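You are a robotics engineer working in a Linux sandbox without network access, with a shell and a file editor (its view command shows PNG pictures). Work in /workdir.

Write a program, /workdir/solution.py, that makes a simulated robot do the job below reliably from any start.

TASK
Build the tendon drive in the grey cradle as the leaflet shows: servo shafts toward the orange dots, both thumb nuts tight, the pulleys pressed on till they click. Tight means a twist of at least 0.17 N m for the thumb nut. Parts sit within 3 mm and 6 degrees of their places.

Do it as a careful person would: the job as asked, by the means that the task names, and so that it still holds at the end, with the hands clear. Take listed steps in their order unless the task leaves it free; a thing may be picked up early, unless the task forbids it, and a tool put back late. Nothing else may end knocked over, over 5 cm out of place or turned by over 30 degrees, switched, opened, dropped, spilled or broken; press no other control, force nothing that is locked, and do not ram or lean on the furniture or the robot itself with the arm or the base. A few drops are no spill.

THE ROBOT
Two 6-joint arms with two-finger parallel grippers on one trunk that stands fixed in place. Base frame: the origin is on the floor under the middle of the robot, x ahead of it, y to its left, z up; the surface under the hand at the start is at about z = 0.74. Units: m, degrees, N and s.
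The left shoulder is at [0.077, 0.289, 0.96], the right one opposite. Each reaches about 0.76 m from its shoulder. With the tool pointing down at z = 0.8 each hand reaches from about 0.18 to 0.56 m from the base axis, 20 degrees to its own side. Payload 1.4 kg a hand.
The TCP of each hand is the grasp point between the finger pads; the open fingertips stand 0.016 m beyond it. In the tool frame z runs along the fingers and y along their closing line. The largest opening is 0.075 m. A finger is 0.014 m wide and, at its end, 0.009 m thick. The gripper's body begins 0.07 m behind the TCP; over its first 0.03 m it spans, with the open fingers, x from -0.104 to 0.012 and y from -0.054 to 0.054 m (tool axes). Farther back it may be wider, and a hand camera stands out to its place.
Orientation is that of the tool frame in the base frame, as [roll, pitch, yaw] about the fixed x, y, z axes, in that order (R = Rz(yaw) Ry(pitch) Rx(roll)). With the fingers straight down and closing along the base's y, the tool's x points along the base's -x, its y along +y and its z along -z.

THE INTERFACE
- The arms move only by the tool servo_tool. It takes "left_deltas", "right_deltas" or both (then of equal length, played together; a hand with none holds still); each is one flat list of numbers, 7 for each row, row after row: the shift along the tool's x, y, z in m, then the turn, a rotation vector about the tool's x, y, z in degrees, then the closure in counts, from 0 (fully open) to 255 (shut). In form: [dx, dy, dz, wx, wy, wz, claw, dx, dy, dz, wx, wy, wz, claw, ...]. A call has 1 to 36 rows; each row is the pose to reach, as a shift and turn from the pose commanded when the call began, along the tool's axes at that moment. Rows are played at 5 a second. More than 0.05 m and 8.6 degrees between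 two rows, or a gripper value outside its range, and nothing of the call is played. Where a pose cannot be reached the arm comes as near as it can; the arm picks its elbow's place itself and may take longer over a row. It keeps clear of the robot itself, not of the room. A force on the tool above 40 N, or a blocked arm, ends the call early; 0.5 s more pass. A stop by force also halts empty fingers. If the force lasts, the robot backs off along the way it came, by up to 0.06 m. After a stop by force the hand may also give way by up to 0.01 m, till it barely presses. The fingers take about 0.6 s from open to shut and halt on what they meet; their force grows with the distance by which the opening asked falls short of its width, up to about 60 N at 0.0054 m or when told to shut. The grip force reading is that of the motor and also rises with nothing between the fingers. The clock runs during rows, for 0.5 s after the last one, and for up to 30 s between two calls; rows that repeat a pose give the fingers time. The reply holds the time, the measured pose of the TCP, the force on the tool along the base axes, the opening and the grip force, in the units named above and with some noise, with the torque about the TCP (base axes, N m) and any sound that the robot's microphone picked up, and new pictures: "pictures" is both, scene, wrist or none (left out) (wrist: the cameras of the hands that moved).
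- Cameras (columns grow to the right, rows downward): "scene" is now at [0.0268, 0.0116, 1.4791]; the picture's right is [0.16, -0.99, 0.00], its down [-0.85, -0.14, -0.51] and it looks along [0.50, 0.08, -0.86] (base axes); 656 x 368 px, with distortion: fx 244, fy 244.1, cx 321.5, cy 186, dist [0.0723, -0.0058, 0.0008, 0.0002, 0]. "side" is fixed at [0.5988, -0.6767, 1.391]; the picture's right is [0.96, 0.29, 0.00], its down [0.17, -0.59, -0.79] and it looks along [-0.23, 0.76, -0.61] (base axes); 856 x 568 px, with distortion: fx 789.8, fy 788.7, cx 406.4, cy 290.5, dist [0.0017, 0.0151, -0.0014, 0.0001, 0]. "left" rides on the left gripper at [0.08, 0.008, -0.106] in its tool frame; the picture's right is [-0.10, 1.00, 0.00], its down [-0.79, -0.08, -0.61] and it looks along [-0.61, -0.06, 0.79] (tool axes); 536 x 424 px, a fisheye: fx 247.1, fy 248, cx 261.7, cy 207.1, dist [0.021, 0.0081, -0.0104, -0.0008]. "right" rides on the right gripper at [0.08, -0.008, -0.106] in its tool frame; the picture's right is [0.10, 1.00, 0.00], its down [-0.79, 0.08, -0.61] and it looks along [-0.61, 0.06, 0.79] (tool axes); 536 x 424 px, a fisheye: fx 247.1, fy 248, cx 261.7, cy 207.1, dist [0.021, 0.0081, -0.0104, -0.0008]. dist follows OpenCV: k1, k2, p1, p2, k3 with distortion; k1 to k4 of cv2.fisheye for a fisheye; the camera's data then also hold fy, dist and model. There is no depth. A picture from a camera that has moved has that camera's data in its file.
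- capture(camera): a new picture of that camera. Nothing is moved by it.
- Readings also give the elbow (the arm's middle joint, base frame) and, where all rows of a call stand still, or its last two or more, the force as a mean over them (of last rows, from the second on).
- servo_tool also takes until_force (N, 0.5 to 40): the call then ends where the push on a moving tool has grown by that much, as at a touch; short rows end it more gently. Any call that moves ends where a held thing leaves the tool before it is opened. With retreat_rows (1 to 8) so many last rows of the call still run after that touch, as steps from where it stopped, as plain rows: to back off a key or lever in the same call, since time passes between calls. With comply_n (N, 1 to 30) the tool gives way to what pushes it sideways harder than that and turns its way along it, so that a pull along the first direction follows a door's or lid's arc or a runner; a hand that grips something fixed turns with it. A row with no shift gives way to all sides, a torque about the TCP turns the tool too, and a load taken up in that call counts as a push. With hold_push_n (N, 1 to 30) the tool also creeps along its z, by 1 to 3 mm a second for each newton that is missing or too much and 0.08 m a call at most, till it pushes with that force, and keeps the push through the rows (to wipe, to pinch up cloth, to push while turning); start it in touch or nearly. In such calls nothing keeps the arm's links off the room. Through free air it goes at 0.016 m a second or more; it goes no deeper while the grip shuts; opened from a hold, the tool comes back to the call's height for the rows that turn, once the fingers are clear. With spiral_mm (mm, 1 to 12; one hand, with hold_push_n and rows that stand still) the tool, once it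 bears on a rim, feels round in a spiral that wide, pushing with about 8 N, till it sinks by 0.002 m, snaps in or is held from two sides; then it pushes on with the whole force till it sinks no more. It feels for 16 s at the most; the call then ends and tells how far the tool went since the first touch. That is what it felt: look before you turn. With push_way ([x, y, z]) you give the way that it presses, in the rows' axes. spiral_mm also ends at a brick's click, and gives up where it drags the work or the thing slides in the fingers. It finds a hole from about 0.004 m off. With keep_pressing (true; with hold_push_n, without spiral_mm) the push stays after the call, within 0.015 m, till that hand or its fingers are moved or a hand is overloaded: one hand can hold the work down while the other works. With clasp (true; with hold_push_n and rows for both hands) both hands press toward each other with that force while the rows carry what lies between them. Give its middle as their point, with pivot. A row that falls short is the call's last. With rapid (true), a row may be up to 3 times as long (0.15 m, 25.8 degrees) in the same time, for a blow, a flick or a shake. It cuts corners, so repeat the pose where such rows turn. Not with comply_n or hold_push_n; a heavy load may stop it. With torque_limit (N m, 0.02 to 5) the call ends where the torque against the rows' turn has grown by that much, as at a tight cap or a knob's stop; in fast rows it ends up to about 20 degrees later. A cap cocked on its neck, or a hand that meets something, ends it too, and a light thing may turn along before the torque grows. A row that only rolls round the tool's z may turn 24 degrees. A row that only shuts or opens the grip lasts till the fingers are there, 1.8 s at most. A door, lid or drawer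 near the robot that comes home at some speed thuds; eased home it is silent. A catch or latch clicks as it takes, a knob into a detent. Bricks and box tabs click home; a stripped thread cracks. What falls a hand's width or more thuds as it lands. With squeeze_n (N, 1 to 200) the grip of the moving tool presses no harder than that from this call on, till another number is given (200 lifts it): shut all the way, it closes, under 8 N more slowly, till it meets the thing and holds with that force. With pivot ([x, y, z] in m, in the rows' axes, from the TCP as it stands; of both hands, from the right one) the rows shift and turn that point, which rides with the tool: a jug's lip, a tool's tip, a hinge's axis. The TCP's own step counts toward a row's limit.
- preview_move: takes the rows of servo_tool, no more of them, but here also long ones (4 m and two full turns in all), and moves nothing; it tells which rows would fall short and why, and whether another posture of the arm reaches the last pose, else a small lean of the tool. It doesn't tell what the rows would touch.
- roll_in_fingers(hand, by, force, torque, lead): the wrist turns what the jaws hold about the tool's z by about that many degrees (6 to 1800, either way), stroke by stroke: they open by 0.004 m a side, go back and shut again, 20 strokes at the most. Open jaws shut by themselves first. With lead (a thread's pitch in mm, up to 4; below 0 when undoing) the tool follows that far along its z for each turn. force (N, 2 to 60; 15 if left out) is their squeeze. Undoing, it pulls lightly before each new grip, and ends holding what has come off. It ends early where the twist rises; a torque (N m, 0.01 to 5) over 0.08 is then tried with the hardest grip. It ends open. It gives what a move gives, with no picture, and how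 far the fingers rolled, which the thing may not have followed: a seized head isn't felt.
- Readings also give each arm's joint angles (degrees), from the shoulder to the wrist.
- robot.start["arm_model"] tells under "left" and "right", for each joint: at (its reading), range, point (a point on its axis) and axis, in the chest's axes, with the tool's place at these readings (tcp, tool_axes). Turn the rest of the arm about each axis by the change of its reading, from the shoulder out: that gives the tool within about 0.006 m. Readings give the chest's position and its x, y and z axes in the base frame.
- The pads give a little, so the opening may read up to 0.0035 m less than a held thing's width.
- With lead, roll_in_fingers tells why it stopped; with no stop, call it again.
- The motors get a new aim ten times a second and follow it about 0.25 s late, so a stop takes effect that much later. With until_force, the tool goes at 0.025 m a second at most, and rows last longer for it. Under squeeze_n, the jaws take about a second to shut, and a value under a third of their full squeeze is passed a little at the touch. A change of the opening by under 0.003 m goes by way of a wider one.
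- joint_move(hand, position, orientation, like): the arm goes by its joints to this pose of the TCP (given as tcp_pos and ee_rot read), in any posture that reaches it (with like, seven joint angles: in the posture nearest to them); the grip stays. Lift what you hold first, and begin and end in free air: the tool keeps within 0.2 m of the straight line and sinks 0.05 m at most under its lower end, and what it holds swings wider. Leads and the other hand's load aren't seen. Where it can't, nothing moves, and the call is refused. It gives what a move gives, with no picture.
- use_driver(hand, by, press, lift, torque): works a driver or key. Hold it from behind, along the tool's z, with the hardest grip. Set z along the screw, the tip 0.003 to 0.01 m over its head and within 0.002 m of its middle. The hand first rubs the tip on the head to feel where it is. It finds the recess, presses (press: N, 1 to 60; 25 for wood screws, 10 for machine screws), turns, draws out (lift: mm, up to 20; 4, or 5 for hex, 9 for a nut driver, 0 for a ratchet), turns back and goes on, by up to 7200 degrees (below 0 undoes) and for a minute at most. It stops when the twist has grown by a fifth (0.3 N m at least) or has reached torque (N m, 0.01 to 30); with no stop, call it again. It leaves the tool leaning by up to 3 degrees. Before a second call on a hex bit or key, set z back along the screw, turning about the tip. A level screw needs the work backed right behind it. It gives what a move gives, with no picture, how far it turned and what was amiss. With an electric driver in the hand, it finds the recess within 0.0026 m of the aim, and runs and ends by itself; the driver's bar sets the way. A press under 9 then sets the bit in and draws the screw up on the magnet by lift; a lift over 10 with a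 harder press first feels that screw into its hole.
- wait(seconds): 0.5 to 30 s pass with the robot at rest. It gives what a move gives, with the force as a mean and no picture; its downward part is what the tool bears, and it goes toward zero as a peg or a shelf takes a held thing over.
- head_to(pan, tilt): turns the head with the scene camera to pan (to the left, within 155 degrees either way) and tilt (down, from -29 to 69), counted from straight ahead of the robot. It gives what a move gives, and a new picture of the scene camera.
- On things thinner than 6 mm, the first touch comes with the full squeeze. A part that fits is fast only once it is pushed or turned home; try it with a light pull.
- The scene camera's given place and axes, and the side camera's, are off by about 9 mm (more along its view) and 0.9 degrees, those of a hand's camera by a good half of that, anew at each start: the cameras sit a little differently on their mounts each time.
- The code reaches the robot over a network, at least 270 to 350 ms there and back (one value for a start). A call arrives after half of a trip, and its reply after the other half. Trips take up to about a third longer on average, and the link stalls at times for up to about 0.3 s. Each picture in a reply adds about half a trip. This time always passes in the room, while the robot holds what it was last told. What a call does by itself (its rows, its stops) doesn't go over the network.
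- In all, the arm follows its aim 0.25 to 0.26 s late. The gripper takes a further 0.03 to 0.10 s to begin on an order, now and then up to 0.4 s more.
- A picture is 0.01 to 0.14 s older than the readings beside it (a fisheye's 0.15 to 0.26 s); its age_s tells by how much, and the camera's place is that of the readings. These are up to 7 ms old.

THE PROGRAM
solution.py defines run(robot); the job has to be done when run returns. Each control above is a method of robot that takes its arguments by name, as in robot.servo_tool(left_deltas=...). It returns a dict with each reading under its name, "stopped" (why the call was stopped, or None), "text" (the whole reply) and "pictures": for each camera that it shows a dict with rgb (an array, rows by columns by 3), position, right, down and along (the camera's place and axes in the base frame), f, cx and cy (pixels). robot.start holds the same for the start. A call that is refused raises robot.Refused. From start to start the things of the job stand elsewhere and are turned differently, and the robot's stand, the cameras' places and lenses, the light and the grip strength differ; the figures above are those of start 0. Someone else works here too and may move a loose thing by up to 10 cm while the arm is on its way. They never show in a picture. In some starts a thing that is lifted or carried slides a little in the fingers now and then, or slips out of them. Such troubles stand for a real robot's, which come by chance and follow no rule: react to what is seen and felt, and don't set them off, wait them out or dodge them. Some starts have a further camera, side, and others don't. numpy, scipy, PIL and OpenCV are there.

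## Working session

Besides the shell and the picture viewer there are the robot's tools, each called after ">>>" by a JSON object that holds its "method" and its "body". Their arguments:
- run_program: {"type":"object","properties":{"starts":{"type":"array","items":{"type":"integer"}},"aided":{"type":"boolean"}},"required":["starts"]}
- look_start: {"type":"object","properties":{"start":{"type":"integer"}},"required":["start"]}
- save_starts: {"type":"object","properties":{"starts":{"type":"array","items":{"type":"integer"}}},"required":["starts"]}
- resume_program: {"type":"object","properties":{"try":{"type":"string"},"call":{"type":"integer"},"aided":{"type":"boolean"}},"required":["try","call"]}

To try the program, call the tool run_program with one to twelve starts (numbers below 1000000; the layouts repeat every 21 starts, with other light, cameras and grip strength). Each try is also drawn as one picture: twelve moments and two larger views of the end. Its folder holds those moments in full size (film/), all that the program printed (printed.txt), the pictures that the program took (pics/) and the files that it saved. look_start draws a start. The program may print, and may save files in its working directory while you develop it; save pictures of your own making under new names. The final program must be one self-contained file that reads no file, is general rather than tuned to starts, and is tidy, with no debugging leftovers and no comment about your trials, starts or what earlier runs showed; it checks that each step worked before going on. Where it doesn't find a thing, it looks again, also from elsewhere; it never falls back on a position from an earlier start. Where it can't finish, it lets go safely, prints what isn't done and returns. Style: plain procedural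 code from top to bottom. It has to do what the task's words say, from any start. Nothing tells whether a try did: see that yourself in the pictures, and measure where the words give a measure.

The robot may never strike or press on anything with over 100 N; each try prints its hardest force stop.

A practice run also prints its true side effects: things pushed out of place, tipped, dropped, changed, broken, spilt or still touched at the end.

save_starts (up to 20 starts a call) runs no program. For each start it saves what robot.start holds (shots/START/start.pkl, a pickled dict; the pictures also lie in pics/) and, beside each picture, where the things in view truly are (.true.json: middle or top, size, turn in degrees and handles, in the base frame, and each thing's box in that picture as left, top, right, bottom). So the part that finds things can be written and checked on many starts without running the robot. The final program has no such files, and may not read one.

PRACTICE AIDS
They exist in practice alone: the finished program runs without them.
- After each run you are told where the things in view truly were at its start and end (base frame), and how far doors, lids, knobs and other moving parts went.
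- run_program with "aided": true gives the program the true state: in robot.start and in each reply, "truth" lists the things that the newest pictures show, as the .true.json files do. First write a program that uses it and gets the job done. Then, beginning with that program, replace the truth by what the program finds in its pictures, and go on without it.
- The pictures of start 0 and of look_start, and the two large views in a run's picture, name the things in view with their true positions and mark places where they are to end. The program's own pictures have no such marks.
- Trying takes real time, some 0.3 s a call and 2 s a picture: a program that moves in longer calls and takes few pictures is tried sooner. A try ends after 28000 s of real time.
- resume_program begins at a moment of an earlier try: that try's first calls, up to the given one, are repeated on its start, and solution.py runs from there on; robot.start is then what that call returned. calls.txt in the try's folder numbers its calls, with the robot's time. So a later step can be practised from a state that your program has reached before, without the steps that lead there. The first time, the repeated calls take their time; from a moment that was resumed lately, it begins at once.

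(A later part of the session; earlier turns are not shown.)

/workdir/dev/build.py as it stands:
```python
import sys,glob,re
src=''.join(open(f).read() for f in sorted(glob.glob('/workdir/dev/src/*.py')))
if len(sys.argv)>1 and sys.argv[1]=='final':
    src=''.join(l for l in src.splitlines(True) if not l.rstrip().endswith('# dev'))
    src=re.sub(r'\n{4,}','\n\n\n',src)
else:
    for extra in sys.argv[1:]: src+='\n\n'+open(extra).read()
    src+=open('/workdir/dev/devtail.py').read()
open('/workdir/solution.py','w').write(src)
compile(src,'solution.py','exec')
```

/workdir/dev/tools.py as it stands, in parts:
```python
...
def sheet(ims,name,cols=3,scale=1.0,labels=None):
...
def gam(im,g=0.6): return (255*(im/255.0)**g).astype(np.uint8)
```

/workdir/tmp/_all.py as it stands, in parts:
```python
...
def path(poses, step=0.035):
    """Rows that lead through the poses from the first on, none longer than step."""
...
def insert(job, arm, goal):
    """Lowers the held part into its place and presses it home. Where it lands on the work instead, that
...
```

```bash
cd /workdir; cp solution.py dev/solution_v040_final.py; rm -rf dev/src_v042; cp -r dev/src dev/src_v042; python3 dev/build.py final; wc -l solution.py; awk '{ if (length($0)>m) m=length($0) } END {print m}' solution.py; grep -n -E "# dev|note\(|show\(|truth|open\(|pickle" solution.py; python3 - <<'EOF'
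import ast,re,builtins
s=open('/workdir/solution.py').read();t=ast.parse(s)
names=[n.name for n in t.body if isinstance(n,(ast.FunctionDef,ast.ClassDef))]
for n in t.body:
    if isinstance(n,ast.Assign):
        for x in ast.walk(n.targets[0]):
            if isinstance(x,ast.Name): names.append(x.id)
print([n for n in names if len(re.findall(r'\b'+n+r'\b',s))<2])
import importlib.util
sp=importlib.util.spec_from_file_location('s','/workdir/solution.py');m=importlib.util.module_from_spec(sp);sp.loader.exec_module(m);print('ok')
EOF
diff dev/solution_v040_final.py solution.py
```

```text
1637 solution.py
160
[]
ok
561d560
<     note("    lies", [round(each["share"], 2) for each in tries], kind in ROUND and round(shows_underside(view, tries[0]), 2))  # dev
857d855
<             note("    HEARD", noise)  # dev
861d858
<             note("    SHORT", mm(distance), round(angle, 1), sound(arm)[1:])  # dev
923d919
<     note("    settled", count + 1, mm(tool_of(arm)[:3, 3] - goal[:3, 3]), round(angle, 2))  # dev
980,981d975
<     change = inv(about) @ cradle["pose"] @ inv(seen["pose"]) @ about  # dev
<     note("    work", round(seen["share"], 2), mm(change[:3, 3]), np.round(np.degrees(rotvec(change)), 1))  # dev
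1066d1059
<     note("  solved", mm(best.x[:2]), np.round(best.x[2:], 1), "worst", np.round(np.abs(best.fun[15:]).max(), 1))  # dev
1091,1092d1083
<             note(arm["hand"], "cradle", round(seen["share"], 2), mm(seen["pose"][:3, 3] - job["built"][0]["pose"][:3, 3]))  # dev
<             show("cradle", view, [seen])  # dev
1135,1136d1125
<     note("survey", [(thing["kind"][:2], *mm(middle_of(thing)[:2], 0), round(thing.get("share", 0), 2)) for thing in loose])  # dev
<     show("survey", view, job["built"] + loose)  # dev
1147,1148d1135
<         note("  sweep", mm(point[:2], 0), round(found["share"], 2), mm(middle_of(found)[:2], 0), found["fall"])  # dev
<         show("sweep", view, [found], others)  # dev
1202,1203d1188
<     note("  rummage", round(found["share"], 2), mm(middle_of(found), 0), found["fall"], round(np.degrees(np.arccos(found["pose"][2, 2]))), found.get("perched"), truth_miss(arm, found))  # dev
<     show("rummage", views[-1], [found], others)  # dev
1248,1250d1232
<         found = sights[-1][0]  # dev
<         note("  inspect", round(found["share"], 2), mm(middle_of(found) - middle_of(thing)), round(apart(found["pose"], thing["pose"])[1]), found["fall"])  # dev
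<         view and show("inspect", view, [found], job["built"])  # dev
1285,1287d1266
<     change = inv(about) @ seen["pose"] @ inv(tool @ load["taken"]) @ about  # dev
<     note("    load", [round(each["share"], 2) for each in fits], mm(change[:3, 3]), np.round(np.degrees(rotvec(change)), 1), "gap", mm(gap_of(arm)), truth_miss(arm, seen))  # dev
<     show("load", view, [seen], job["built"])  # dev
1303d1281
<     note("    table", mm(-change), arm["reply"][arm["hand"] + "_wrist_force"])  # dev
1334d1311
<     note("  gripped", mm(gap_of(arm)), mm(move["width"]), arm["reply"][arm["hand"] + "_grip_force"], mm((tool_of(arm) - target)[:3, 3]), mm((aim - target)[:2, 3]))  # dev
1353,1354d1329
<     note("  sight", round(thing["share"], 2), mm((thing["pose"] - move["thing"]["pose"])[:3, 3]), truth_miss(arm, thing))  # dev
<     show("above", above, [thing], others)  # dev
1368d1342
<     before = thing  # dev
1373,1375d1346
<     alone = fit([close], thing, others, about, spread, WIDE_RADII)  # dev
<     note("  sight", round(alone["share"], 2), round(thing["share"], 2), mm((alone["pose"] - before["pose"])[:3, 3]), mm((thing["pose"] - before["pose"])[:3, 3]), truth_miss(arm, thing))  # dev
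<     show("close", close, [thing], others)  # dev
1394d1364
<     note("  hook", np.round(costs.min(1), 1), mm(hook[:3, 3]), np.round(joints_for(arm["hand"], hook)))  # dev
1399d1368
<     note("  sight", round(seen["share"], 2), mm((seen["pose"] - plate["pose"])[:3, 3]), truth_miss(arm, seen))  # dev
1407,1409d1375
<             note("    drawn", mm((tool_of(arm) - aim_of(arm))[:3, 3]), arm["reply"][arm["hand"] + "_wrist_force"])  # dev
<             show("drawn", look(arm), [], [])  # dev
<             note([(t["name"], t["centre"], t["yaw"], t["tilt"]) for t in arm["reply"].get("truth", []) if "plate" in t["name"]])  # dev
1437d1402
<     note("  set down", mm((load_of(arm)["pose"] - goal)[:3, 3]))  # dev
1443d1407
<     show("down", look(arm), job["loose"][-1:], [])  # dev
1461,1464d1424
< def report(arm, goal, tag):  # dev
<     note("   ", tag, mm((load_of(arm)["pose"] - goal)[:3, 3]), np.round(np.degrees(rotvec(inv(goal) @ load_of(arm)["pose"])), 1), "F", arm["reply"][arm["hand"] + "_wrist_force"], "click" * arm["clicked"])  # dev
< 
< 
1476d1435
<         report(arm, goal, "lined")  # dev
1479d1437
<         report(arm, goal, "landed")  # dev
1484d1441
<             report(arm, goal, "pressed")  # dev
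1490d1446
<         report(arm, goal, "stuck")  # dev
1506d1461
<         note("    thumb", mm((tool_of(arm) - pose)[:3, 3]), arm["reply"][arm["hand"] + "_wrist_force"], arm["clicked"])  # dev
1523d1477
<     note("    twists", twists, mm(gap), mm(gap_of(arm)), mm(carry(tool_of(arm), PADS) - axis), true_yaw(arm, axis) if limit < 9 else "")  # dev
1553d1506
<             note("    stroke", stroke, round(turned), seated, arm["reply"][arm["hand"] + "_torque"][2], mm(gap_of(arm)), mm(carry(tool_of(arm), PADS) - axis))  # dev
1563,1564d1515
<     note("  check", [round(seen["share"], 2) for seen in fits], mm((fits[0]["pose"] - goal)[:3, 3]), np.round(np.degrees(rotvec(inv(goal) @ fits[0]["pose"])), 1), truth_miss(arm, thing_at(kind, goal)))  # dev
<     show("check", view, fits[:1], job["built"])  # dev
1618d1568
<         tell(move)  # dev
1623d1572
<     tell(move)  # dev
1631d1579
<         tell(move)  # dev
1635d1582
<     checkpoint(job, move, "held")  # dev
1654d1600
<         show("setback", look(arm), [], [])  # dev
1664d1609
<         note("SETBACK", setback)  # dev
1672d1616
<             note("SETBACK", setback)  # dev
1681d1624
<             checkpoint(job, None, kind)  # dev
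1686d1628
<     checkpoint(job, None, "end")  # dev
1696,1820d1637
< 
< 
< # ================================================================ development only
< import pickle, time, traceback
< DEV = {"calls": 0, "shown": 0, "time": 0.0, "log": [], "notes": open("notes.txt", "w")}
< np.set_printoptions(suppress=True, linewidth=200, legacy="1.25")
< 
< 
< def mm(value, digits=1):
<     return np.round(np.asarray(value) * 1e3, digits)
< 
< 
< def note(*words):
<     print("%d %.0fs" % (DEV["calls"], DEV["time"]), *words, file=DEV["notes"], flush=True)
< 
< 
< def sound(arm):
<     return [line for line in arm["reply"]["text"].split("\n") if not any(line.startswith(key) for key in ("time_s", "left_", "right_", "chest", "head"))]
< 
< 
< CP = {0:(.436,0),1:(.486,.05),2:(.436,0),3:(.486,0),4:(.486,.05),5:(.436,0),6:(.385,.15),7:(.436,0),8:(.536,0),9:(.486,.05),10:(.436,.15),11:(.486,.15),12:(.486,0),13:(.385,.05),14:(.486,0),15:(.436,.05),16:(.486,0),17:(.436,.10),18:(.385,.10),19:(.385,.05),20:(.436,.10)}
< TRUE_NAMES = {"servo": ("servo", 0.025), "plate": ("clamp plate", 0.0025), "nut": ("thumb nut", 0.0065), "pulley": ("tendon pulley", 0.007)}
< 
< 
< def truth_miss(arm, thing):
<     truth, job = arm["reply"].get("truth"), DEV.get("job")
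<     if not truth or not job:
<         return ""
<     cradle = job["built"][0]["pose"]
<     if "CP" not in DEV:
<         DEV["CP"] = min(CP.values(), key=lambda p: np.linalg.norm(cradle[:2, 3] - p))
<     name, height = TRUE_NAMES[thing["kind"]]
<     mine = carry(frame([*DEV["CP"], 0.74]) @ inv(cradle) @ thing["pose"], [0, 0, height])
<     near = [t for t in truth if t["name"] == name]
<     if not near:
<         return "no truth"
<     t = min(near, key=lambda t: np.linalg.norm(mine - t["centre"]))
<     return "ERR %s true %s tilt %s" % (mm(mine - t["centre"]), mm(np.subtract(t["centre"], [*DEV["CP"], 0.74 + height]), 1), t["tilt"])
< 
< 
< def true_yaw(arm, axis, new=True):
<     if "truth" not in arm["robot"].start:
<         return 0
<     if new:
<         look(arm)
<     return ([round(t["yaw"]) for t in arm["reply"].get("truth", []) if t["name"] == "thumb nut" and abs(t["centre"][1] - axis[1]) < 0.03 and t["centre"][2] > 0.78] + [None])[0]
< 
< 
< def tell(move):
<     g = move["thing"]["pose"] @ move["approach"]
<     more = "/%.0f/r%.0f/s%.0f" % (carry(move["grasp"], PADS)[1] * 1e3, np.degrees(np.arcsin(g[2, 1])), apart(move["grasp"], move["approach"])[1]) if move["thing"]["kind"] == "plate" else "e" * bool(move["width"] > 0.05)
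<     note("MOVE", move["thing"]["kind"] + (str(move["thing"]["fall"]).replace(" ", "") if any(move["thing"]["fall"]) else ""), mm(move["thing"]["pose"][:2, 3], 0), round(yaw_of(move["thing"]["pose"])), move["arm"]["hand"], "tilt", "%.0f%s" % (np.degrees(np.arcsin(-g[2, 0])), more),
<          "width", mm(move["width"]), "->", move["place"], mm(move["goal"][:2, 3], 0), round(yaw_of(move["goal"])), "cost", round(move["cost"], 1))
< 
< 
< def show(tag, view, things, others=()):
<     scale = 2
<     image = cv2.resize((255 * (np.clip(view["rgb"] * 0.85, 0, 255) / 255) ** 0.7).astype(np.uint8), None, fx=scale, fy=scale, interpolation=cv2.INTER_CUBIC)
<     for thing in things:
<         own, _, _, weight = edges_of(view, thing, list(things) + list(others), 3.0)
<         for (u, v), w in zip((project(view, carry(thing["pose"], own)) + 0.5) * scale - 0.5, weight):
<             cv2.circle(image, (int(u * 16), int(v * 16)), 10, (0, 255, 0) if w > 0.9 else (0, 160, 255), -1, cv2.LINE_AA, 4)
<     name = "v%03d_%s" % (DEV["calls"], tag)
<     cv2.imwrite(name + ".jpg", image[..., ::-1], [cv2.IMWRITE_JPEG_QUALITY, 88])
<     slim = {key: value for key, value in view.items() if key in ("pose", "lens", "gap")}
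<     DEV["log"].append({"show": name, "view": slim, "picture": DEV["picture"], "things": pickle.loads(pickle.dumps(list(things))), "others": pickle.loads(pickle.dumps(list(others))),
<                        "arms": {arm["hand"]: pickle.loads(pickle.dumps({key: arm[key] for key in ("mount", "offsets", "trim", "load")})) for arm in DEV.get("arms", ())}})
< 
< 
< def checkpoint(job, move, tag):
<     note("CHECKPOINT", tag)
<     DEV["job"] = job
<     robot = job["robot"]
<     for holder in (job, *job["arms"]):
<         holder["robot"] = None
<     for arm in job["arms"]:
<         arm["reply"] = dict(arm["reply"], pictures={})
<     pickle.dump((job, move), open("state%03d.pkl" % DEV["calls"], "wb"))
<     for holder in (job, *job["arms"]):
<         holder["robot"] = robot
< 
< 
< def restore(robot, name):
<     job, move = pickle.loads(name) if isinstance(name, bytes) else pickle.load(open(name, "rb"))
<     for holder in (job, *job["arms"]):
<         holder["robot"] = robot
<     DEV["arms"], DEV["job"] = job["arms"], job
<     return job, move
< 
< 
< class Logged:
<     def __init__(self, robot):
<         self.robot, self.start, self.Refused = robot, robot.start, robot.Refused
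< 
<     def __getattr__(self, name):
<         def call(**words):
<             reply = getattr(self.robot, name)(**words)
<             DEV["calls"] += 1
<             DEV["time"] = reply.get("time_s", DEV["time"])
<             for camera, picture in reply.get("pictures", {}).items():
<                 DEV["picture"] = dict(picture, rgb=cv2.imencode(".png", picture["rgb"])[1])
<             DEV["log"].append({"call": DEV["calls"], "name": name, "words": words, "reply": dict(reply, pictures={})})
<             return reply
<         return call
< 
< 
< real_run, real_new_arm = run, new_arm
< 
< 
< def new_arm(robot, hand):
<     arm = real_new_arm(robot, hand)
<     DEV.setdefault("arms", []).append(arm)
<     return arm
< 
< 
< def run(robot):
<     began = time.time()
<     try:
<         real_run(Logged(robot))
<     except Exception:
<         note(traceback.format_exc())
<         print(traceback.format_exc().splitlines()[-1][:150])
<     finally:
<         pickle.dump(DEV["log"], open("log.pkl", "wb"))
<         print("calls", DEV["calls"], "sim", DEV["time"], "real", round(time.time() - began), "cpu", round(time.process_time()))
```

>>> {"method": "run_program", "body": {"starts": [232,233,234,235,236,237,238,239,240,241,242,243], "aided": false}}

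```text
start 232: the program ran to its end; ended at 1528 s after 738 calls; force stops 0; side effects: none; picture: runs/042_start232/film.png
truly, at the start (base frame, m): servo middle [0.388, -0.049, 0.765], turned 69.0 degrees; servo middle [0.606, 0.22, 0.765], turned -130.0 degrees; servo middle [0.484, 0.24, 0.765], turned 38.0 degrees; clamp plate middle [0.634, 0.069, 0.756], turned -77.0 degrees; thumb nut middle [0.495, -0.104, 0.746], turned 57.0 degrees; thumb nut middle [0.432, -0.129, 0.746], turned -167.0 degrees; tendon pulley middle [0.652, -0.141, 0.747], turned 173.0 degrees; tendon pulley middle [0.634, -0.197, 0.747], turned -63.0 degrees; tendon pulley middle [0.5, -0.194, 0.747], turned 61.0 degrees; folded orange t-shirt middle [0.516, -0.487, 0.792], turned -90.0 degrees; folded orange t-shirt middle [0.517, -0.492, 0.771], turned -89.0 degrees; folded orange t-shirt middle [0.516, -0.486, 0.75], turned -91.0 degrees
truly, at the end (base frame, m): servo middle [0.486, 0.088, 0.771], turned -90.0 degrees; servo middle [0.486, 0.012, 0.771], turned -90.0 degrees; servo middle [0.486, 0.05, 0.771], turned 90.0 degrees; clamp plate middle [0.486, 0.051, 0.785], turned -90.0 degrees; thumb nut middle [0.486, -0.035, 0.794], turned 108.0 degrees; thumb nut middle [0.486, 0.135, 0.794], turned 82.0 degrees; tendon pulley middle [0.496, 0.088, 0.796], turned -159.0 degrees; tendon pulley middle [0.496, 0.012, 0.796], turned -13.0 degrees; tendon pulley middle [0.476, 0.05, 0.796], turned 100.0 degrees
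the right arm did not get there: stopped in row 10 (right hand): the held thing left the tool; the commanded pose is now the measured one
the left arm did not get there: stopped in row 5 (left hand): the held thing left the tool; the commanded pose is now the measured one
The tendon drive is built.

start 233: the program ran to its end; ended at 1244 s after 608 calls; force stops 0; side effects: none; picture: runs/042_start233/film.png
truly, at the start (base frame, m): servo middle [0.511, 0.019, 0.765], turned 23.0 degrees; servo middle [0.324, 0.02, 0.765], turned 157.0 degrees; servo middle [0.404, 0.173, 0.765], turned -60.0 degrees; clamp plate middle [0.581, 0.0, 0.756], turned -90.0 degrees; thumb nut middle [0.583, -0.151, 0.746], turned -154.0 degrees; thumb nut middle [0.644, 0.072, 0.746], turned -24.0 degrees; tendon pulley middle [0.371, -0.158, 0.747], turned -128.0 degrees; tendon pulley middle [0.585, -0.268, 0.747], turned 123.0 degrees; tendon pulley middle [0.52, 0.157, 0.747], turned -56.0 degrees; plate rest middle [0.581, 0.0, 0.747], turned -90.0 degrees
truly, at the end (base frame, m): servo middle [0.436, -0.038, 0.771], turned -90.0 degrees; servo middle [0.436, 0.0, 0.771], turned 90.0 degrees; servo middle [0.436, 0.038, 0.771], turned -90.0 degrees; clamp plate middle [0.436, 0.0, 0.785], turned -90.0 degrees; thumb nut middle [0.436, -0.085, 0.794], turned 177.0 degrees; thumb nut middle [0.436, 0.085, 0.794], turned 153.0 degrees; tendon pulley middle [0.446, -0.038, 0.796], turned 34.0 degrees; tendon pulley middle [0.426, 0.0, 0.796], turned -146.0 degrees; tendon pulley middle [0.446, 0.038, 0.796], turned 126.0 degrees
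The tendon drive is built.

start 234: the program ran to its end; ended at 1553 s after 689 calls; force stops 0; side effects: none; picture: runs/042_start234/film.png
truly, at the start (base frame, m): servo middle [0.388, -0.043, 0.765], turned 63.0 degrees; servo middle [0.469, 0.207, 0.765], turned 120.0 degrees; servo middle [0.393, 0.048, 0.765], turned 85.0 degrees; clamp plate middle [0.584, -0.053, 0.756], turned -103.0 degrees; thumb nut middle [0.676, -0.105, 0.746], turned -77.0 degrees; thumb nut middle [0.695, -0.004, 0.746], turned -34.0 degrees; tendon pulley middle [0.468, -0.169, 0.747], turned 13.0 degrees; tendon pulley middle [0.702, -0.167, 0.747], turned 69.0 degrees; tendon pulley middle [0.569, 0.125, 0.747], turned 1.0 degrees; plate rest middle [0.584, -0.053, 0.747], turned -103.0 degrees
truly, at the end (base frame, m): servo middle [0.486, -0.038, 0.771], turned -90.0 degrees; servo middle [0.486, 0.038, 0.771], turned -90.0 degrees; servo middle [0.486, 0.0, 0.771], turned 90.0 degrees; clamp plate middle [0.486, 0.0, 0.785], turned -91.0 degrees; thumb nut middle [0.486, 0.085, 0.794], turned -81.0 degrees; thumb nut middle [0.486, -0.085, 0.794], turned 29.0 degrees; tendon pulley middle [0.476, 0.0, 0.796], turned -135.0 degrees; tendon pulley middle [0.496, -0.038, 0.796], turned -138.0 degrees; tendon pulley middle [0.496, 0.038, 0.796], turned -69.0 degrees
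the part is out of this grasp's reach
The tendon drive is built.

start 235: the program ran to its end; ended at 1447 s after 645 calls; force stops 0; side effects: none; picture: runs/042_start235/film.png
truly, at the start (base frame, m): servo middle [0.383, 0.057, 0.765], turned -29.0 degrees; servo middle [0.491, -0.125, 0.765], turned 156.0 degrees; servo middle [0.523, 0.291, 0.765], turned 151.0 degrees; clamp plate middle [0.671, 0.08, 0.756], turned -114.0 degrees; thumb nut middle [0.544, 0.186, 0.746], turned 51.0 degrees; thumb nut middle [0.699, -0.174, 0.746], turned -175.0 degrees; tendon pulley middle [0.592, -0.12, 0.747], turned -151.0 degrees; tendon pulley middle [0.715, -0.059, 0.747], turned 42.0 degrees; tendon pulley middle [0.424, -0.108, 0.747], turned 148.0 degrees; folded orange t-shirt middle [0.516, -0.487, 0.792], turned -90.0 degrees; folded orange t-shirt middle [0.517, -0.492, 0.771], turned -89.0 degrees; folded orange t-shirt middle [0.516, -0.486, 0.75], turned -91.0 degrees; plate rest middle [0.671, 0.08, 0.747], turned -114.0 degrees
truly, at the end (base frame, m): servo middle [0.486, 0.05, 0.771], turned 90.0 degrees; servo middle [0.486, 0.012, 0.771], turned -90.0 degrees; servo middle [0.486, 0.088, 0.771], turned -90.0 degrees; clamp plate middle [0.486, 0.051, 0.785], turned -90.0 degrees; thumb nut middle [0.486, 0.135, 0.794], turned -86.0 degrees; thumb nut middle [0.486, -0.035, 0.794], turned -93.0 degrees; tendon pulley middle [0.496, 0.012, 0.796], turned -109.0 degrees; tendon pulley middle [0.476, 0.05, 0.796], turned 86.0 degrees; tendon pulley middle [0.496, 0.088, 0.796], turned 140.0 degrees
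The tendon drive is built.

start 236: the program ran to its end; ended at 1213 s after 605 calls; force stops 0; side effects: none; picture: runs/042_start236/film.png
truly, at the start (base frame, m): servo middle [0.457, 0.302, 0.765], turned 28.0 degrees; servo middle [0.536, 0.241, 0.765], turned 73.0 degrees; servo middle [0.496, 0.152, 0.765], turned 101.0 degrees; clamp plate middle [0.576, -0.048, 0.756], turned -57.0 degrees; thumb nut middle [0.362, -0.017, 0.746], turned 147.0 degrees; thumb nut middle [0.382, -0.171, 0.746], turned -100.0 degrees; tendon pulley middle [0.336, 0.093, 0.747], turned 36.0 degrees; tendon pulley middle [0.514, -0.185, 0.747], turned 33.0 degrees; tendon pulley middle [0.605, -0.221, 0.747], turned 69.0 degrees; plate rest middle [0.576, -0.048, 0.747], turned -57.0 degrees
truly, at the end (base frame, m): servo middle [0.436, -0.038, 0.771], turned -90.0 degrees; servo middle [0.436, 0.0, 0.771], turned 90.0 degrees; servo middle [0.436, 0.038, 0.771], turned -90.0 degrees; clamp plate middle [0.436, 0.001, 0.785], turned -90.0 degrees; thumb nut middle [0.436, 0.085, 0.794], turned -156.0 degrees; thumb nut middle [0.436, -0.085, 0.794], turned -53.0 degrees; tendon pulley middle [0.446, 0.038, 0.796], turned 8.0 degrees; tendon pulley middle [0.446, -0.038, 0.796], turned -114.0 degrees; tendon pulley middle [0.426, 0.001, 0.796], turned 142.0 degrees
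The tendon drive is built.

start 237: the program ran to its end; ended at 1198 s after 626 calls; force stops 0; side effects: none; picture: runs/042_start237/film.png
truly, at the start (base frame, m): servo middle [0.399, 0.368, 0.765], turned 11.0 degrees; servo middle [0.307, 0.319, 0.765], turned 135.0 degrees; servo middle [0.293, 0.233, 0.765], turned 122.0 degrees; clamp plate middle [0.563, 0.197, 0.756], turned -59.0 degrees; thumb nut middle [0.312, -0.043, 0.746], turned 44.0 degrees; thumb nut middle [0.607, -0.086, 0.746], turned 130.0 degrees; tendon pulley middle [0.317, 0.017, 0.747], turned 169.0 degrees; tendon pulley middle [0.583, 0.053, 0.747], turned -4.0 degrees; tendon pulley middle [0.455, -0.047, 0.747], turned 16.0 degrees; folded orange t-shirt middle [0.416, -0.387, 0.792], turned -90.0 degrees; folded orange t-shirt middle [0.417, -0.392, 0.771], turned -89.0 degrees; folded orange t-shirt middle [0.416, -0.386, 0.75], turned -91.0 degrees; plate rest middle [0.563, 0.197, 0.747], turned -59.0 degrees
truly, at the end (base frame, m): servo middle [0.386, 0.112, 0.771], turned -90.0 degrees; servo middle [0.386, 0.15, 0.771], turned 90.0 degrees; servo middle [0.386, 0.188, 0.771], turned -90.0 degrees; clamp plate middle [0.385, 0.15, 0.785], turned -90.0 degrees; thumb nut middle [0.386, 0.235, 0.794], turned 105.0 degrees; thumb nut middle [0.386, 0.065, 0.794], turned -133.0 degrees; tendon pulley middle [0.376, 0.15, 0.796], turned -39.0 degrees; tendon pulley middle [0.396, 0.112, 0.796], turned -165.0 degrees; tendon pulley middle [0.396, 0.188, 0.796], turned 7.0 degrees; folded orange t-shirt middle [0.416, -0.387, 0.792], turned -90.0 degrees; folded orange t-shirt middle [0.417, -0.392, 0.771], turned -89.0 degrees; folded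 orange t-shirt middle [0.416, -0.386, 0.75], turned -91.0 degrees
the pulley is not where it was
The tendon drive is built.

start 238: the program ran to its end; ended at 1296 s after 628 calls; force stops 0; side effects: none; picture: runs/042_start238/film.png
truly, at the start (base frame, m): servo middle [0.332, -0.008, 0.765], turned -157.0 degrees; servo middle [0.502, 0.229, 0.765], turned 70.0 degrees; servo middle [0.637, 0.238, 0.765], turned -57.0 degrees; clamp plate middle [0.542, 0.094, 0.756], turned -72.0 degrees; thumb nut middle [0.558, -0.039, 0.746], turned 88.0 degrees; thumb nut middle [0.662, -0.011, 0.746], turned -4.0 degrees; tendon pulley middle [0.61, -0.222, 0.747], turned 61.0 degrees; tendon pulley middle [0.457, -0.239, 0.747], turned 163.0 degrees; tendon pulley middle [0.455, -0.152, 0.747], turned 171.0 degrees; plate rest middle [0.542, 0.094, 0.747], turned -72.0 degrees
truly, at the end (base frame, m): servo middle [0.436, 0.001, 0.771], turned 90.0 degrees; servo middle [0.436, 0.039, 0.771], turned -90.0 degrees; servo middle [0.436, -0.037, 0.771], turned -90.0 degrees; clamp plate middle [0.436, 0.0, 0.785], turned -90.0 degrees; thumb nut middle [0.436, -0.085, 0.794], turned 49.0 degrees; thumb nut middle [0.436, 0.085, 0.794], turned 174.0 degrees; tendon pulley middle [0.446, 0.039, 0.796], turned 138.0 degrees; tendon pulley middle [0.446, -0.037, 0.796], turned 170.0 degrees; tendon pulley middle [0.426, 0.001, 0.796], turned 167.0 degrees
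The tendon drive is built.

start 239: the program ran to its end; ended at 1375 s after 647 calls; force stops 0; side effects: none; picture: runs/042_start239/film.png
truly, at the start (base frame, m): servo middle [0.574, 0.263, 0.765], turned -94.0 degrees; servo middle [0.627, 0.146, 0.765], turned -106.0 degrees; servo middle [0.537, 0.207, 0.765], turned 162.0 degrees; clamp plate middle [0.667, -0.085, 0.756], turned -85.0 degrees; thumb nut middle [0.45, 0.006, 0.746], turned -133.0 degrees; thumb nut middle [0.741, 0.105, 0.746], turned 60.0 degrees; tendon pulley middle [0.462, -0.185, 0.747], turned 66.0 degrees; tendon pulley middle [0.444, -0.068, 0.747], turned -160.0 degrees; tendon pulley middle [0.424, 0.083, 0.747], turned 24.0 degrees; folded orange t-shirt middle [0.566, -0.537, 0.792], turned -90.0 degrees; folded orange t-shirt middle [0.567, -0.542, 0.771], turned -89.0 degrees; folded orange t-shirt middle [0.566, -0.536, 0.75], turned -91.0 degrees
truly, at the end (base frame, m): servo middle [0.536, 0.038, 0.771], turned -90.0 degrees; servo middle [0.536, -0.038, 0.771], turned -90.0 degrees; servo middle [0.536, 0.0, 0.771], turned 90.0 degrees; clamp plate middle [0.535, 0.001, 0.785], turned -90.0 degrees; thumb nut middle [0.536, 0.085, 0.794], turned 170.0 degrees; thumb nut middle [0.536, -0.085, 0.794], turned 62.0 degrees; tendon pulley middle [0.526, 0.0, 0.796], turned 178.0 degrees; tendon pulley middle [0.546, -0.037, 0.796], turned -87.0 degrees; tendon pulley middle [0.546, 0.038, 0.796], turned 13.0 degrees
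The tendon drive is built.

start 240: the program ran to its end; ended at 1594 s after 740 calls; force stops 0; side effects: none; picture: runs/042_start240/film.png
truly, at the start (base frame, m): servo middle [0.686, 0.289, 0.765], turned 113.0 degrees; servo middle [0.435, 0.229, 0.765], turned -120.0 degrees; servo middle [0.443, 0.343, 0.765], turned -39.0 degrees; clamp plate middle [0.619, 0.15, 0.756], turned -93.0 degrees; thumb nut middle [0.442, -0.204, 0.746], turned -34.0 degrees; thumb nut middle [0.505, -0.099, 0.746], turned 146.0 degrees; tendon pulley middle [0.44, -0.149, 0.747], turned -59.0 degrees; tendon pulley middle [0.407, 0.098, 0.747], turned -95.0 degrees; tendon pulley middle [0.718, 0.069, 0.747], turned -173.0 degrees; plate rest middle [0.619, 0.15, 0.747], turned -93.0 degrees
truly, at the end (base frame, m): servo middle [0.486, 0.051, 0.771], turned 90.0 degrees; servo middle [0.486, 0.088, 0.771], turned -90.0 degrees; servo middle [0.486, 0.013, 0.771], turned -90.0 degrees; clamp plate middle [0.486, 0.05, 0.785], turned -90.0 degrees; thumb nut middle [0.486, -0.035, 0.794], turned -105.0 degrees; thumb nut middle [0.486, 0.135, 0.794], turned 91.0 degrees; tendon pulley middle [0.496, 0.013, 0.796], turned 2.0 degrees; tendon pulley middle [0.496, 0.088, 0.796], turned -115.0 degrees; tendon pulley middle [0.476, 0.051, 0.796], turned 89.0 degrees
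the fingers missed the nut
the nut is not where it was
the nut is not where it was
the nut is not where it was
the nut is not where it was
The tendon drive is built.

start 241: the program ran to its end; ended at 1123 s after 550 calls; force stops 0; side effects: none; picture: runs/042_start241/film.png
truly, at the start (base frame, m): servo middle [0.46, 0.329, 0.765], turned -139.0 degrees; servo middle [0.357, 0.152, 0.765], turned -27.0 degrees; servo middle [0.309, 0.193, 0.765], turned 177.0 degrees; clamp plate middle [0.548, 0.145, 0.756], turned -105.0 degrees; thumb nut middle [0.502, -0.007, 0.746], turned 112.0 degrees; thumb nut middle [0.385, -0.078, 0.746], turned -138.0 degrees; tendon pulley middle [0.406, -0.135, 0.747], turned 80.0 degrees; tendon pulley middle [0.374, 0.245, 0.747], turned -167.0 degrees; tendon pulley middle [0.342, 0.032, 0.747], turned 4.0 degrees; plate rest middle [0.548, 0.145, 0.747], turned -105.0 degrees; folded orange t-shirt middle [0.466, -0.387, 0.792], turned -90.0 degrees; folded orange t-shirt middle [0.466, -0.392, 0.771], turned -89.0 degrees; folded orange t-shirt middle [0.466, -0.387, 0.75], turned -91.0 degrees
truly, at the end (base frame, m): servo middle [0.436, 0.112, 0.771], turned -91.0 degrees; servo middle [0.436, 0.15, 0.771], turned 90.0 degrees; servo middle [0.436, 0.188, 0.771], turned -90.0 degrees; clamp plate middle [0.436, 0.15, 0.785], turned -91.0 degrees; thumb nut middle [0.436, 0.235, 0.794], turned -147.0 degrees; thumb nut middle [0.436, 0.065, 0.794], turned 106.0 degrees; tendon pulley middle [0.446, 0.188, 0.796], turned -171.0 degrees; tendon pulley middle [0.446, 0.112, 0.796], turned 151.0 degrees; tendon pulley middle [0.426, 0.15, 0.796], turned -177.0 degrees; folded orange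 t-shirt middle [0.466, -0.387, 0.792], turned -90.0 degrees; folded orange t-shirt middle [0.466, -0.392, 0.771], turned -89.0 degrees; folded orange t-shirt middle [0.466, -0.387, 0.75], turned -91.0 degrees
the left arm did not get there: stopped in row 5 (left hand): the held thing left the tool; the commanded pose is now the measured one
The tendon drive is built.

start 242: the program ran to its end; ended at 1193 s after 613 calls; force stops 0; side effects: none; picture: runs/042_start242/film.png
truly, at the start (base frame, m): servo middle [0.763, 0.373, 0.765], turned -54.0 degrees; servo middle [0.457, 0.41, 0.765], turned 86.0 degrees; servo middle [0.665, 0.336, 0.765], turned -126.0 degrees; clamp plate middle [0.625, 0.127, 0.756], turned -83.0 degrees; thumb nut middle [0.405, 0.247, 0.746], turned -172.0 degrees; thumb nut middle [0.553, 0.113, 0.746], turned 86.0 degrees; tendon pulley middle [0.379, 0.115, 0.747], turned 112.0 degrees; tendon pulley middle [0.521, 0.302, 0.747], turned 124.0 degrees; tendon pulley middle [0.488, -0.048, 0.747], turned -75.0 degrees; plate rest middle [0.625, 0.127, 0.747], turned -83.0 degrees
truly, at the end (base frame, m): servo middle [0.486, 0.112, 0.771], turned -90.0 degrees; servo middle [0.486, 0.151, 0.771], turned 90.0 degrees; servo middle [0.486, 0.189, 0.771], turned -90.0 degrees; clamp plate middle [0.486, 0.15, 0.785], turned -91.0 degrees; thumb nut middle [0.486, 0.065, 0.794], turned 145.0 degrees; thumb nut middle [0.486, 0.235, 0.794], turned 149.0 degrees; tendon pulley middle [0.476, 0.151, 0.796], turned -77.0 degrees; tendon pulley middle [0.496, 0.189, 0.796], turned 115.0 degrees; tendon pulley middle [0.496, 0.112, 0.796], turned -104.0 degrees; folded orange t-shirt middle [0.516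, -0.387, 0.792], turned -90.0 degrees
the nut is not where it was
The tendon drive is built.

start 243: the program ran to its end; ended at 1250 s after 630 calls; force stops 0; side effects: none; picture: runs/042_start243/film.png
truly, at the start (base frame, m): servo middle [0.396, -0.06, 0.765], turned 28.0 degrees; servo middle [0.386, 0.046, 0.765], turned 149.0 degrees; servo middle [0.572, 0.03, 0.765], turned 7.0 degrees; clamp plate middle [0.666, 0.019, 0.756], turned -67.0 degrees; thumb nut middle [0.609, 0.241, 0.746], turned -17.0 degrees; thumb nut middle [0.527, -0.147, 0.746], turned 113.0 degrees; tendon pulley middle [0.454, 0.195, 0.747], turned -125.0 degrees; tendon pulley middle [0.465, -0.178, 0.747], turned -177.0 degrees; tendon pulley middle [0.365, -0.173, 0.747], turned 81.0 degrees; folded orange t-shirt middle [0.516, -0.537, 0.792], turned -90.0 degrees; folded orange t-shirt middle [0.517, -0.542, 0.771], turned -89.0 degrees; folded orange t-shirt middle [0.516, -0.536, 0.75], turned -91.0 degrees
truly, at the end (base frame, m): servo middle [0.486, -0.038, 0.771], turned -90.0 degrees; servo middle [0.486, 0.001, 0.771], turned 90.0 degrees; servo middle [0.486, 0.039, 0.771], turned -90.0 degrees; clamp plate middle [0.486, 0.0, 0.785], turned -90.0 degrees; thumb nut middle [0.486, 0.085, 0.794], turned 28.0 degrees; thumb nut middle [0.486, -0.085, 0.794], turned -176.0 degrees; tendon pulley middle [0.496, 0.039, 0.796], turned -117.0 degrees; tendon pulley middle [0.476, 0.001, 0.796], turned 33.0 degrees; tendon pulley middle [0.496, -0.038, 0.796], turned -80.0 degrees
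The tendon drive is built.
```

```bash
cd /workdir; ls runs/042_start240/pics | grep -c png; ls runs/042_start240/pics | grep png | tr '\n' ' '; echo; grep -n head_to runs/042_start240/calls.txt | tr '\n' ';'; cat runs/042_start240/pics/$(ls runs/042_start240/pics | grep json | sed -n 60p); cat dev/tools.py | head -50
```

```text
116
000_left.png 000_right.png 000_scene.png 000_side.png 006_scene.png 009_left.png 012_left.png 016_left.png 022_right.png 025_right.png 029_right.png 033_scene.png 036_left.png 038_left.png 042_left.png 050_left.png 052_left.png 064_left.png 068_scene.png 071_left.png 073_left.png 078_left.png 087_left.png 090_left.png 102_left.png 106_scene.png 109_left.png 111_left.png 117_left.png 125_left.png 135_scene.png 137_left.png 140_left.png 143_left.png 150_left.png 152_left.png 161_left.png 174_left.png 177_scene.png 179_left.png 182_left.png 190_left.png 199_left.png 208_scene.png 210_left.png 212_left.png 217_left.png 226_left.png 228_left.png 239_left.png 242_scene.png 244_right.png 246_right.png 251_right.png 260_right.png 262_right.png 270_right.png 279_right.png 391_right.png 395_scene.png 397_left.png 399_left.png 407_left.png 419_scene.png 421_left.png 423_left.png 429_scene.png 431_left.png 433_left.png 439_scene.png 441_left.png 446_right.png 451_left.png 457_scene.png 459_left.png 461_left.png 467_scene.png 469_left.png 474_right.png 476_right.png 482_right.png 491_right.png 502_scene.png 504_left.png 506_left.png 511_left.png 517_left.png 519_left.png 526_left.png 666_left.png 669_scene.png 671_left.png 673_left.png 678_left.png 684_left.png 686_left.png 699_left.png 702_scene.png 704_right.png 706_right.png 711_right.png 716_right.png 718_right.png 729_right.png 732_scene.png 735_left.png 737_left.png 745_left.png 753_left.png 764_scene.png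 766_left.png 768_left.png 773_left.png 780_left.png 782_left.png 790_left.png 
5:5 9.7 s head_to;24:24 81.0 s head_to;52:52 135.8 s head_to;84:84 198.4 s head_to;109:109 255.1 s head_to;147:147 327.9 s head_to;175:175 402.4 s head_to;207:207 464.4 s head_to;352:352 724.4 s head_to;375:375 770.9 s head_to;385:385 797.7 s head_to;395:395 823.6 s head_to;412:412 900.0 s head_to;422:422 926.9 s head_to;455:455 1045.7 s head_to;618:618 1321.7 s head_to;651:651 1386.1 s head_to;681:681 1447.3 s head_to;712:712 1537.1 s head_to;{"position": [0.0323, -0.0, 1.4838], "right": [0.0001, -1.0, 0.0], "down": [-0.8284, 0.0, -0.5602], "along": [0.5602, 0.0, -0.8284], "f": 261.2, "cx": 321.5, "cy": 186.0, "fy": 261.4, "dist": [0.0723, -0.0058, 0.0008, 0.0002, 0], "model": "radial", "age_s": 0.037}import sys,pickle,glob,json,os
import numpy as np,cv2
from PIL import Image
np.set_printoptions(precision=4,suppress=True,linewidth=160)
def load(run):
    d=sorted(glob.glob(f'/workdir/runs/{run}*'))[0]
    return pickle.load(open(d+'/log.pkl','rb'))
def sheet(ims,name,cols=3,scale=1.0,labels=None):
    ims=[cv2.resize(np.ascontiguousarray(i),None,fx=scale,fy=scale,interpolation=cv2.INTER_CUBIC if scale>=1 else cv2.INTER_AREA) for i in ims]
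    h=max(i.shape[0] for i in ims);w=max(i.shape[1] for i in ims)
    rows=(len(ims)+cols-1)//cols
    W=np.zeros((rows*h,min(cols,len(ims))*w,3),np.uint8)
    for k,i in enumerate(ims):
        if i.ndim==2:i=np.dstack([i]*3)
        i=i.copy()
        if labels: cv2.putText(i,str(labels[k]),(4,16),0,0.5,(0,255,0),1,cv2.LINE_AA)
        W[k//cols*h:k//cols*h+i.shape[0],k%cols*w:k%cols*w+i.shape[1]]=i
    Image.fromarray(W).save(f'/workdir/tmp/{name}.png')
def pics(L,cams=('left','right')):
    return [(i,e['tag'],c,p) for i,e in enumerate(L) for c,p in e['reply'].get('pictures',{}).items() if c in cams]
def gam(im,g=0.6): return (255*(im/255.0)**g).astype(np.uint8)
```

View /workdir/runs/042_start240/film.png

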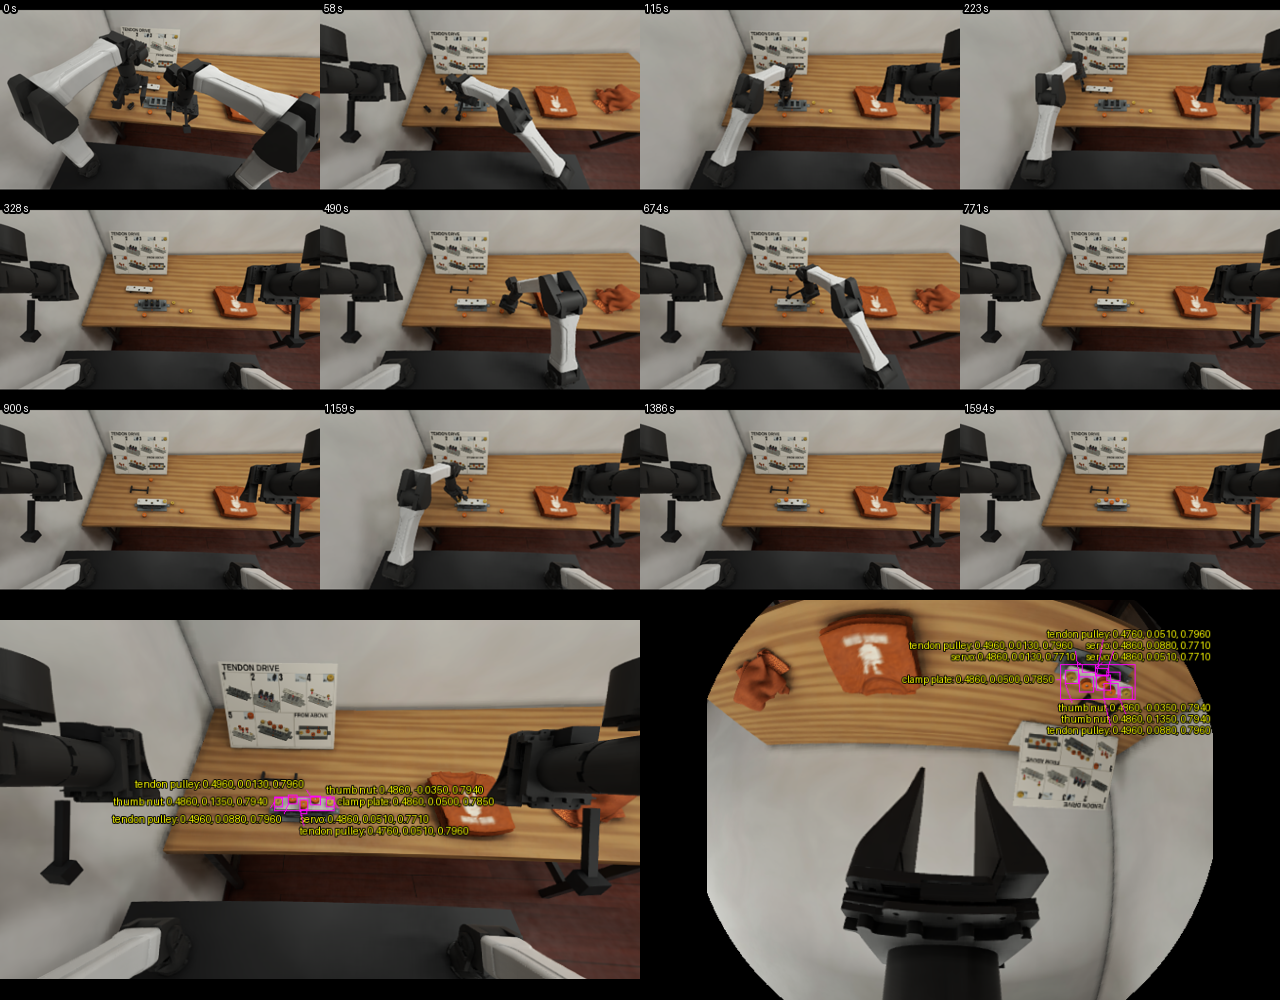

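```bash
cd /workdir; cat > tmp/t90.py <<'EOF'
import sys;sys.path.insert(0,'/workdir/dev')
from tools import *
names='397_left 399_left 407_left 421_left 423_left 431_left 433_left 441_left 446_right 451_left 459_left 461_left 469_left 474_right 476_right 482_right'.split()
ims=[gam(np.array(Image.open(f'/workdir/runs/042_start240/pics/{n}.png').convert('RGB')),0.8) for n in names]
sheet(ims,'a',4,0.75,names)
EOF
python3 tmp/t90.py
```

```text
(no output)
```

View /workdir/tmp/a.png

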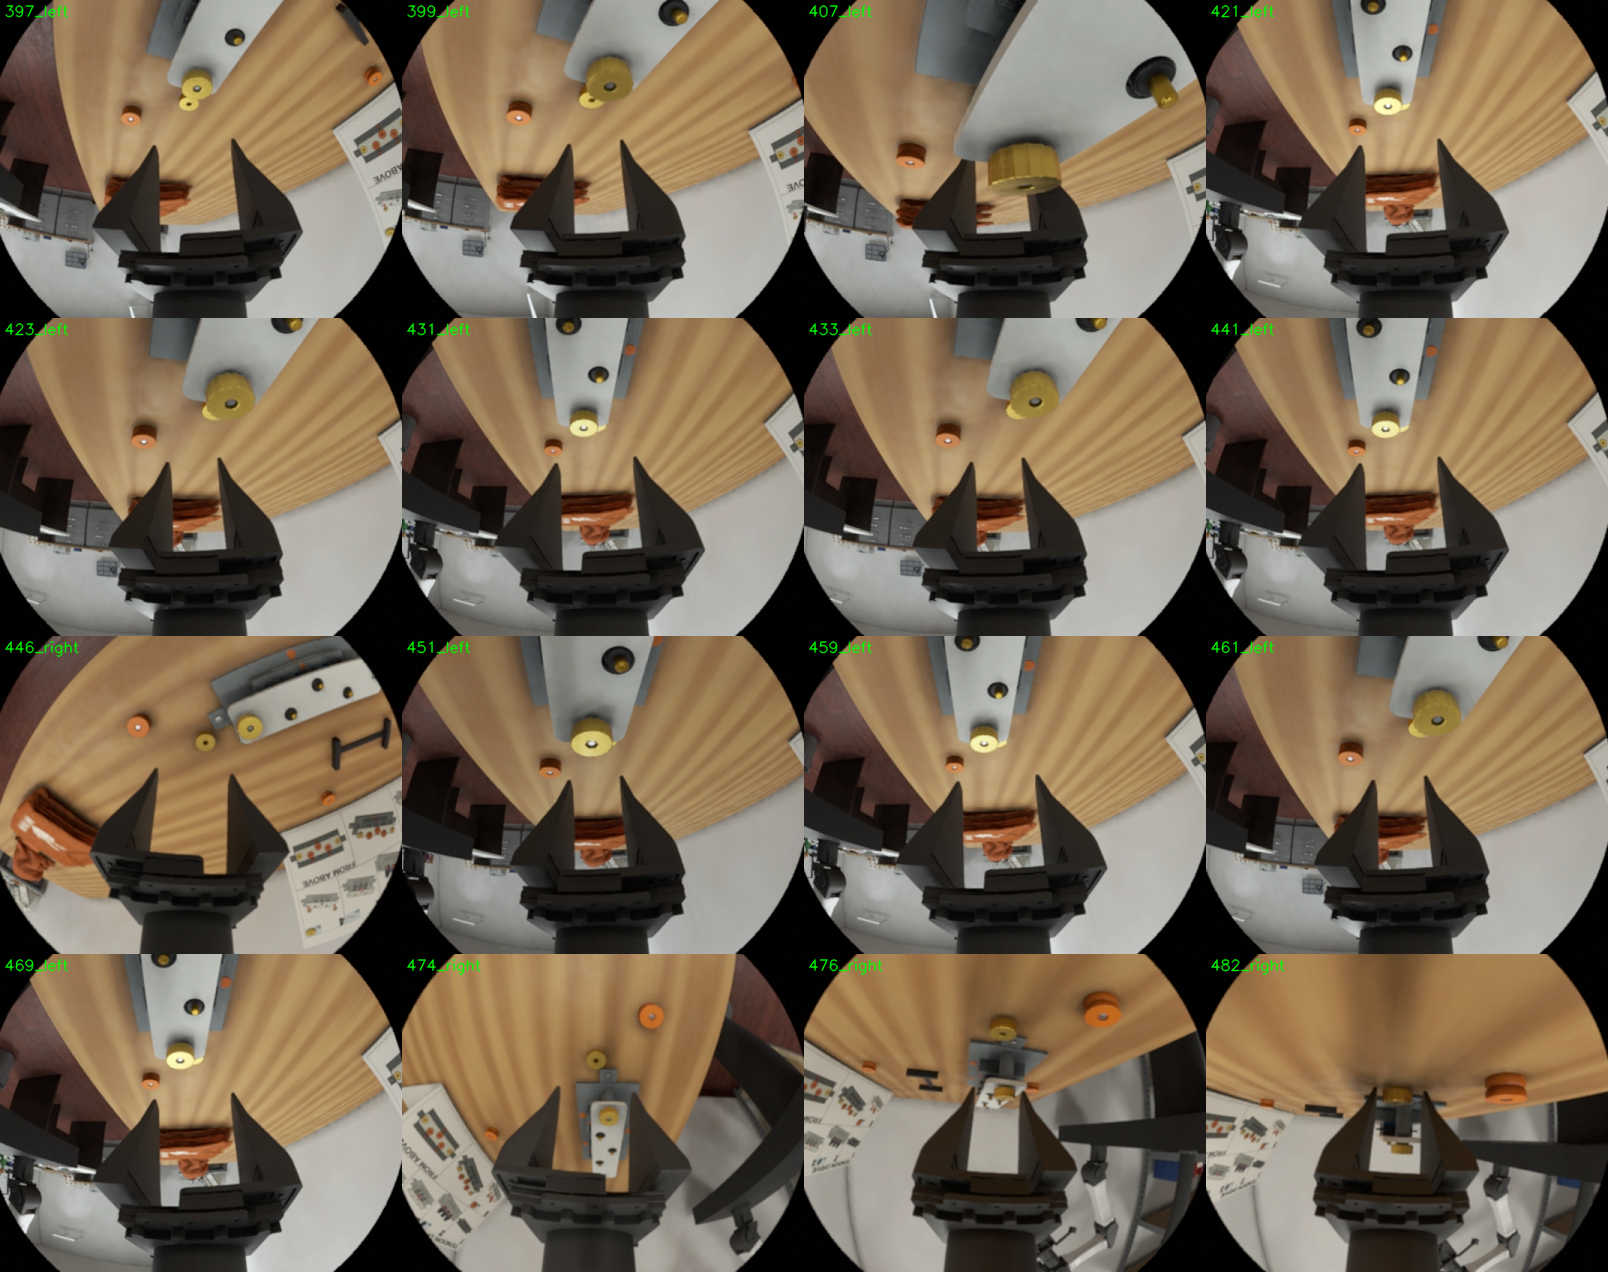

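```bash
cd /workdir; cat tmp/t80.py; ls runs/040_start219 | grep state | tr '\n' ' '; grep -n "MOVE nut" runs/040_start219/notes.txt
```

```text
import sys;sys.path.insert(0,'/workdir/dev')
from lib import *
import re
part=int(sys.argv[1]);n=0
for f in sorted(glob.glob('/workdir/runs/040_*/notes.txt')+glob.glob('/workdir/runs/039_*/notes.txt')):
    L=open(f).read().split('\n');d=os.path.dirname(f)
    for i,l in enumerate(L):
        if 'CHECKPOINT held' in l:
            mv=[x for x in L[:i] if 'MOVE' in x][-1]
            if 'None' not in mv: continue
            n+=1
            if n%2!=part: continue
            job,move=pickle.load(open(d+'/state%03d.pkl'%int(l.split()[0]),'rb'))
            for a in job['arms']: a['load']=None
            th=move['thing'];job['loose'].append(th);t=time.time()
            new=plan_move(job,[th])
            print(d[-12:],th['kind'][:2],'old',mm(move['goal'][:2,3],0),'room',mm(room_at(job,move['goal'][:3,3]),0),round(move['cost'],1),'| new',new['place'],mm(new['goal'][:2,3],0),'room',mm(room_at(job,new['goal'][:3,3]),0),round(new['cost'],1),new['arm']['hand'],'%.0fs'%(time.time()-t),flush=True)
state023.pkl state037.pkl state052.pkl state068.pkl state083.pkl state099.pkl state108.pkl state121.pkl state145.pkl state161.pkl state170.pkl state186.pkl state199.pkl state215.pkl state346.pkl state366.pkl state530.pkl state547.pkl state561.pkl state579.pkl state605.pkl state623.pkl state632.pkl state649.pkl state670.pkl 139:202 520s MOVE nut [ 442. -206.] 0 right tilt 10 width 24.4 -> 0 [484. -37.] 140 cost 4.2
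142:204 530s MOVE nut [ 436. -209.] 0 right tilt 10 width 24.4 -> 0 [484. -37.] 140 cost 4.2
190:350 792s MOVE nut [ 505. -101.] 0 left tilt 30 width 24.4 -> 1 [484. 133.] 80 cost 9.7
193:353 802s MOVE nut [ 504. -104.] 0 left tilt 30 width 24.4 -> 1 [484. 133.] 80 cost 10.4
```

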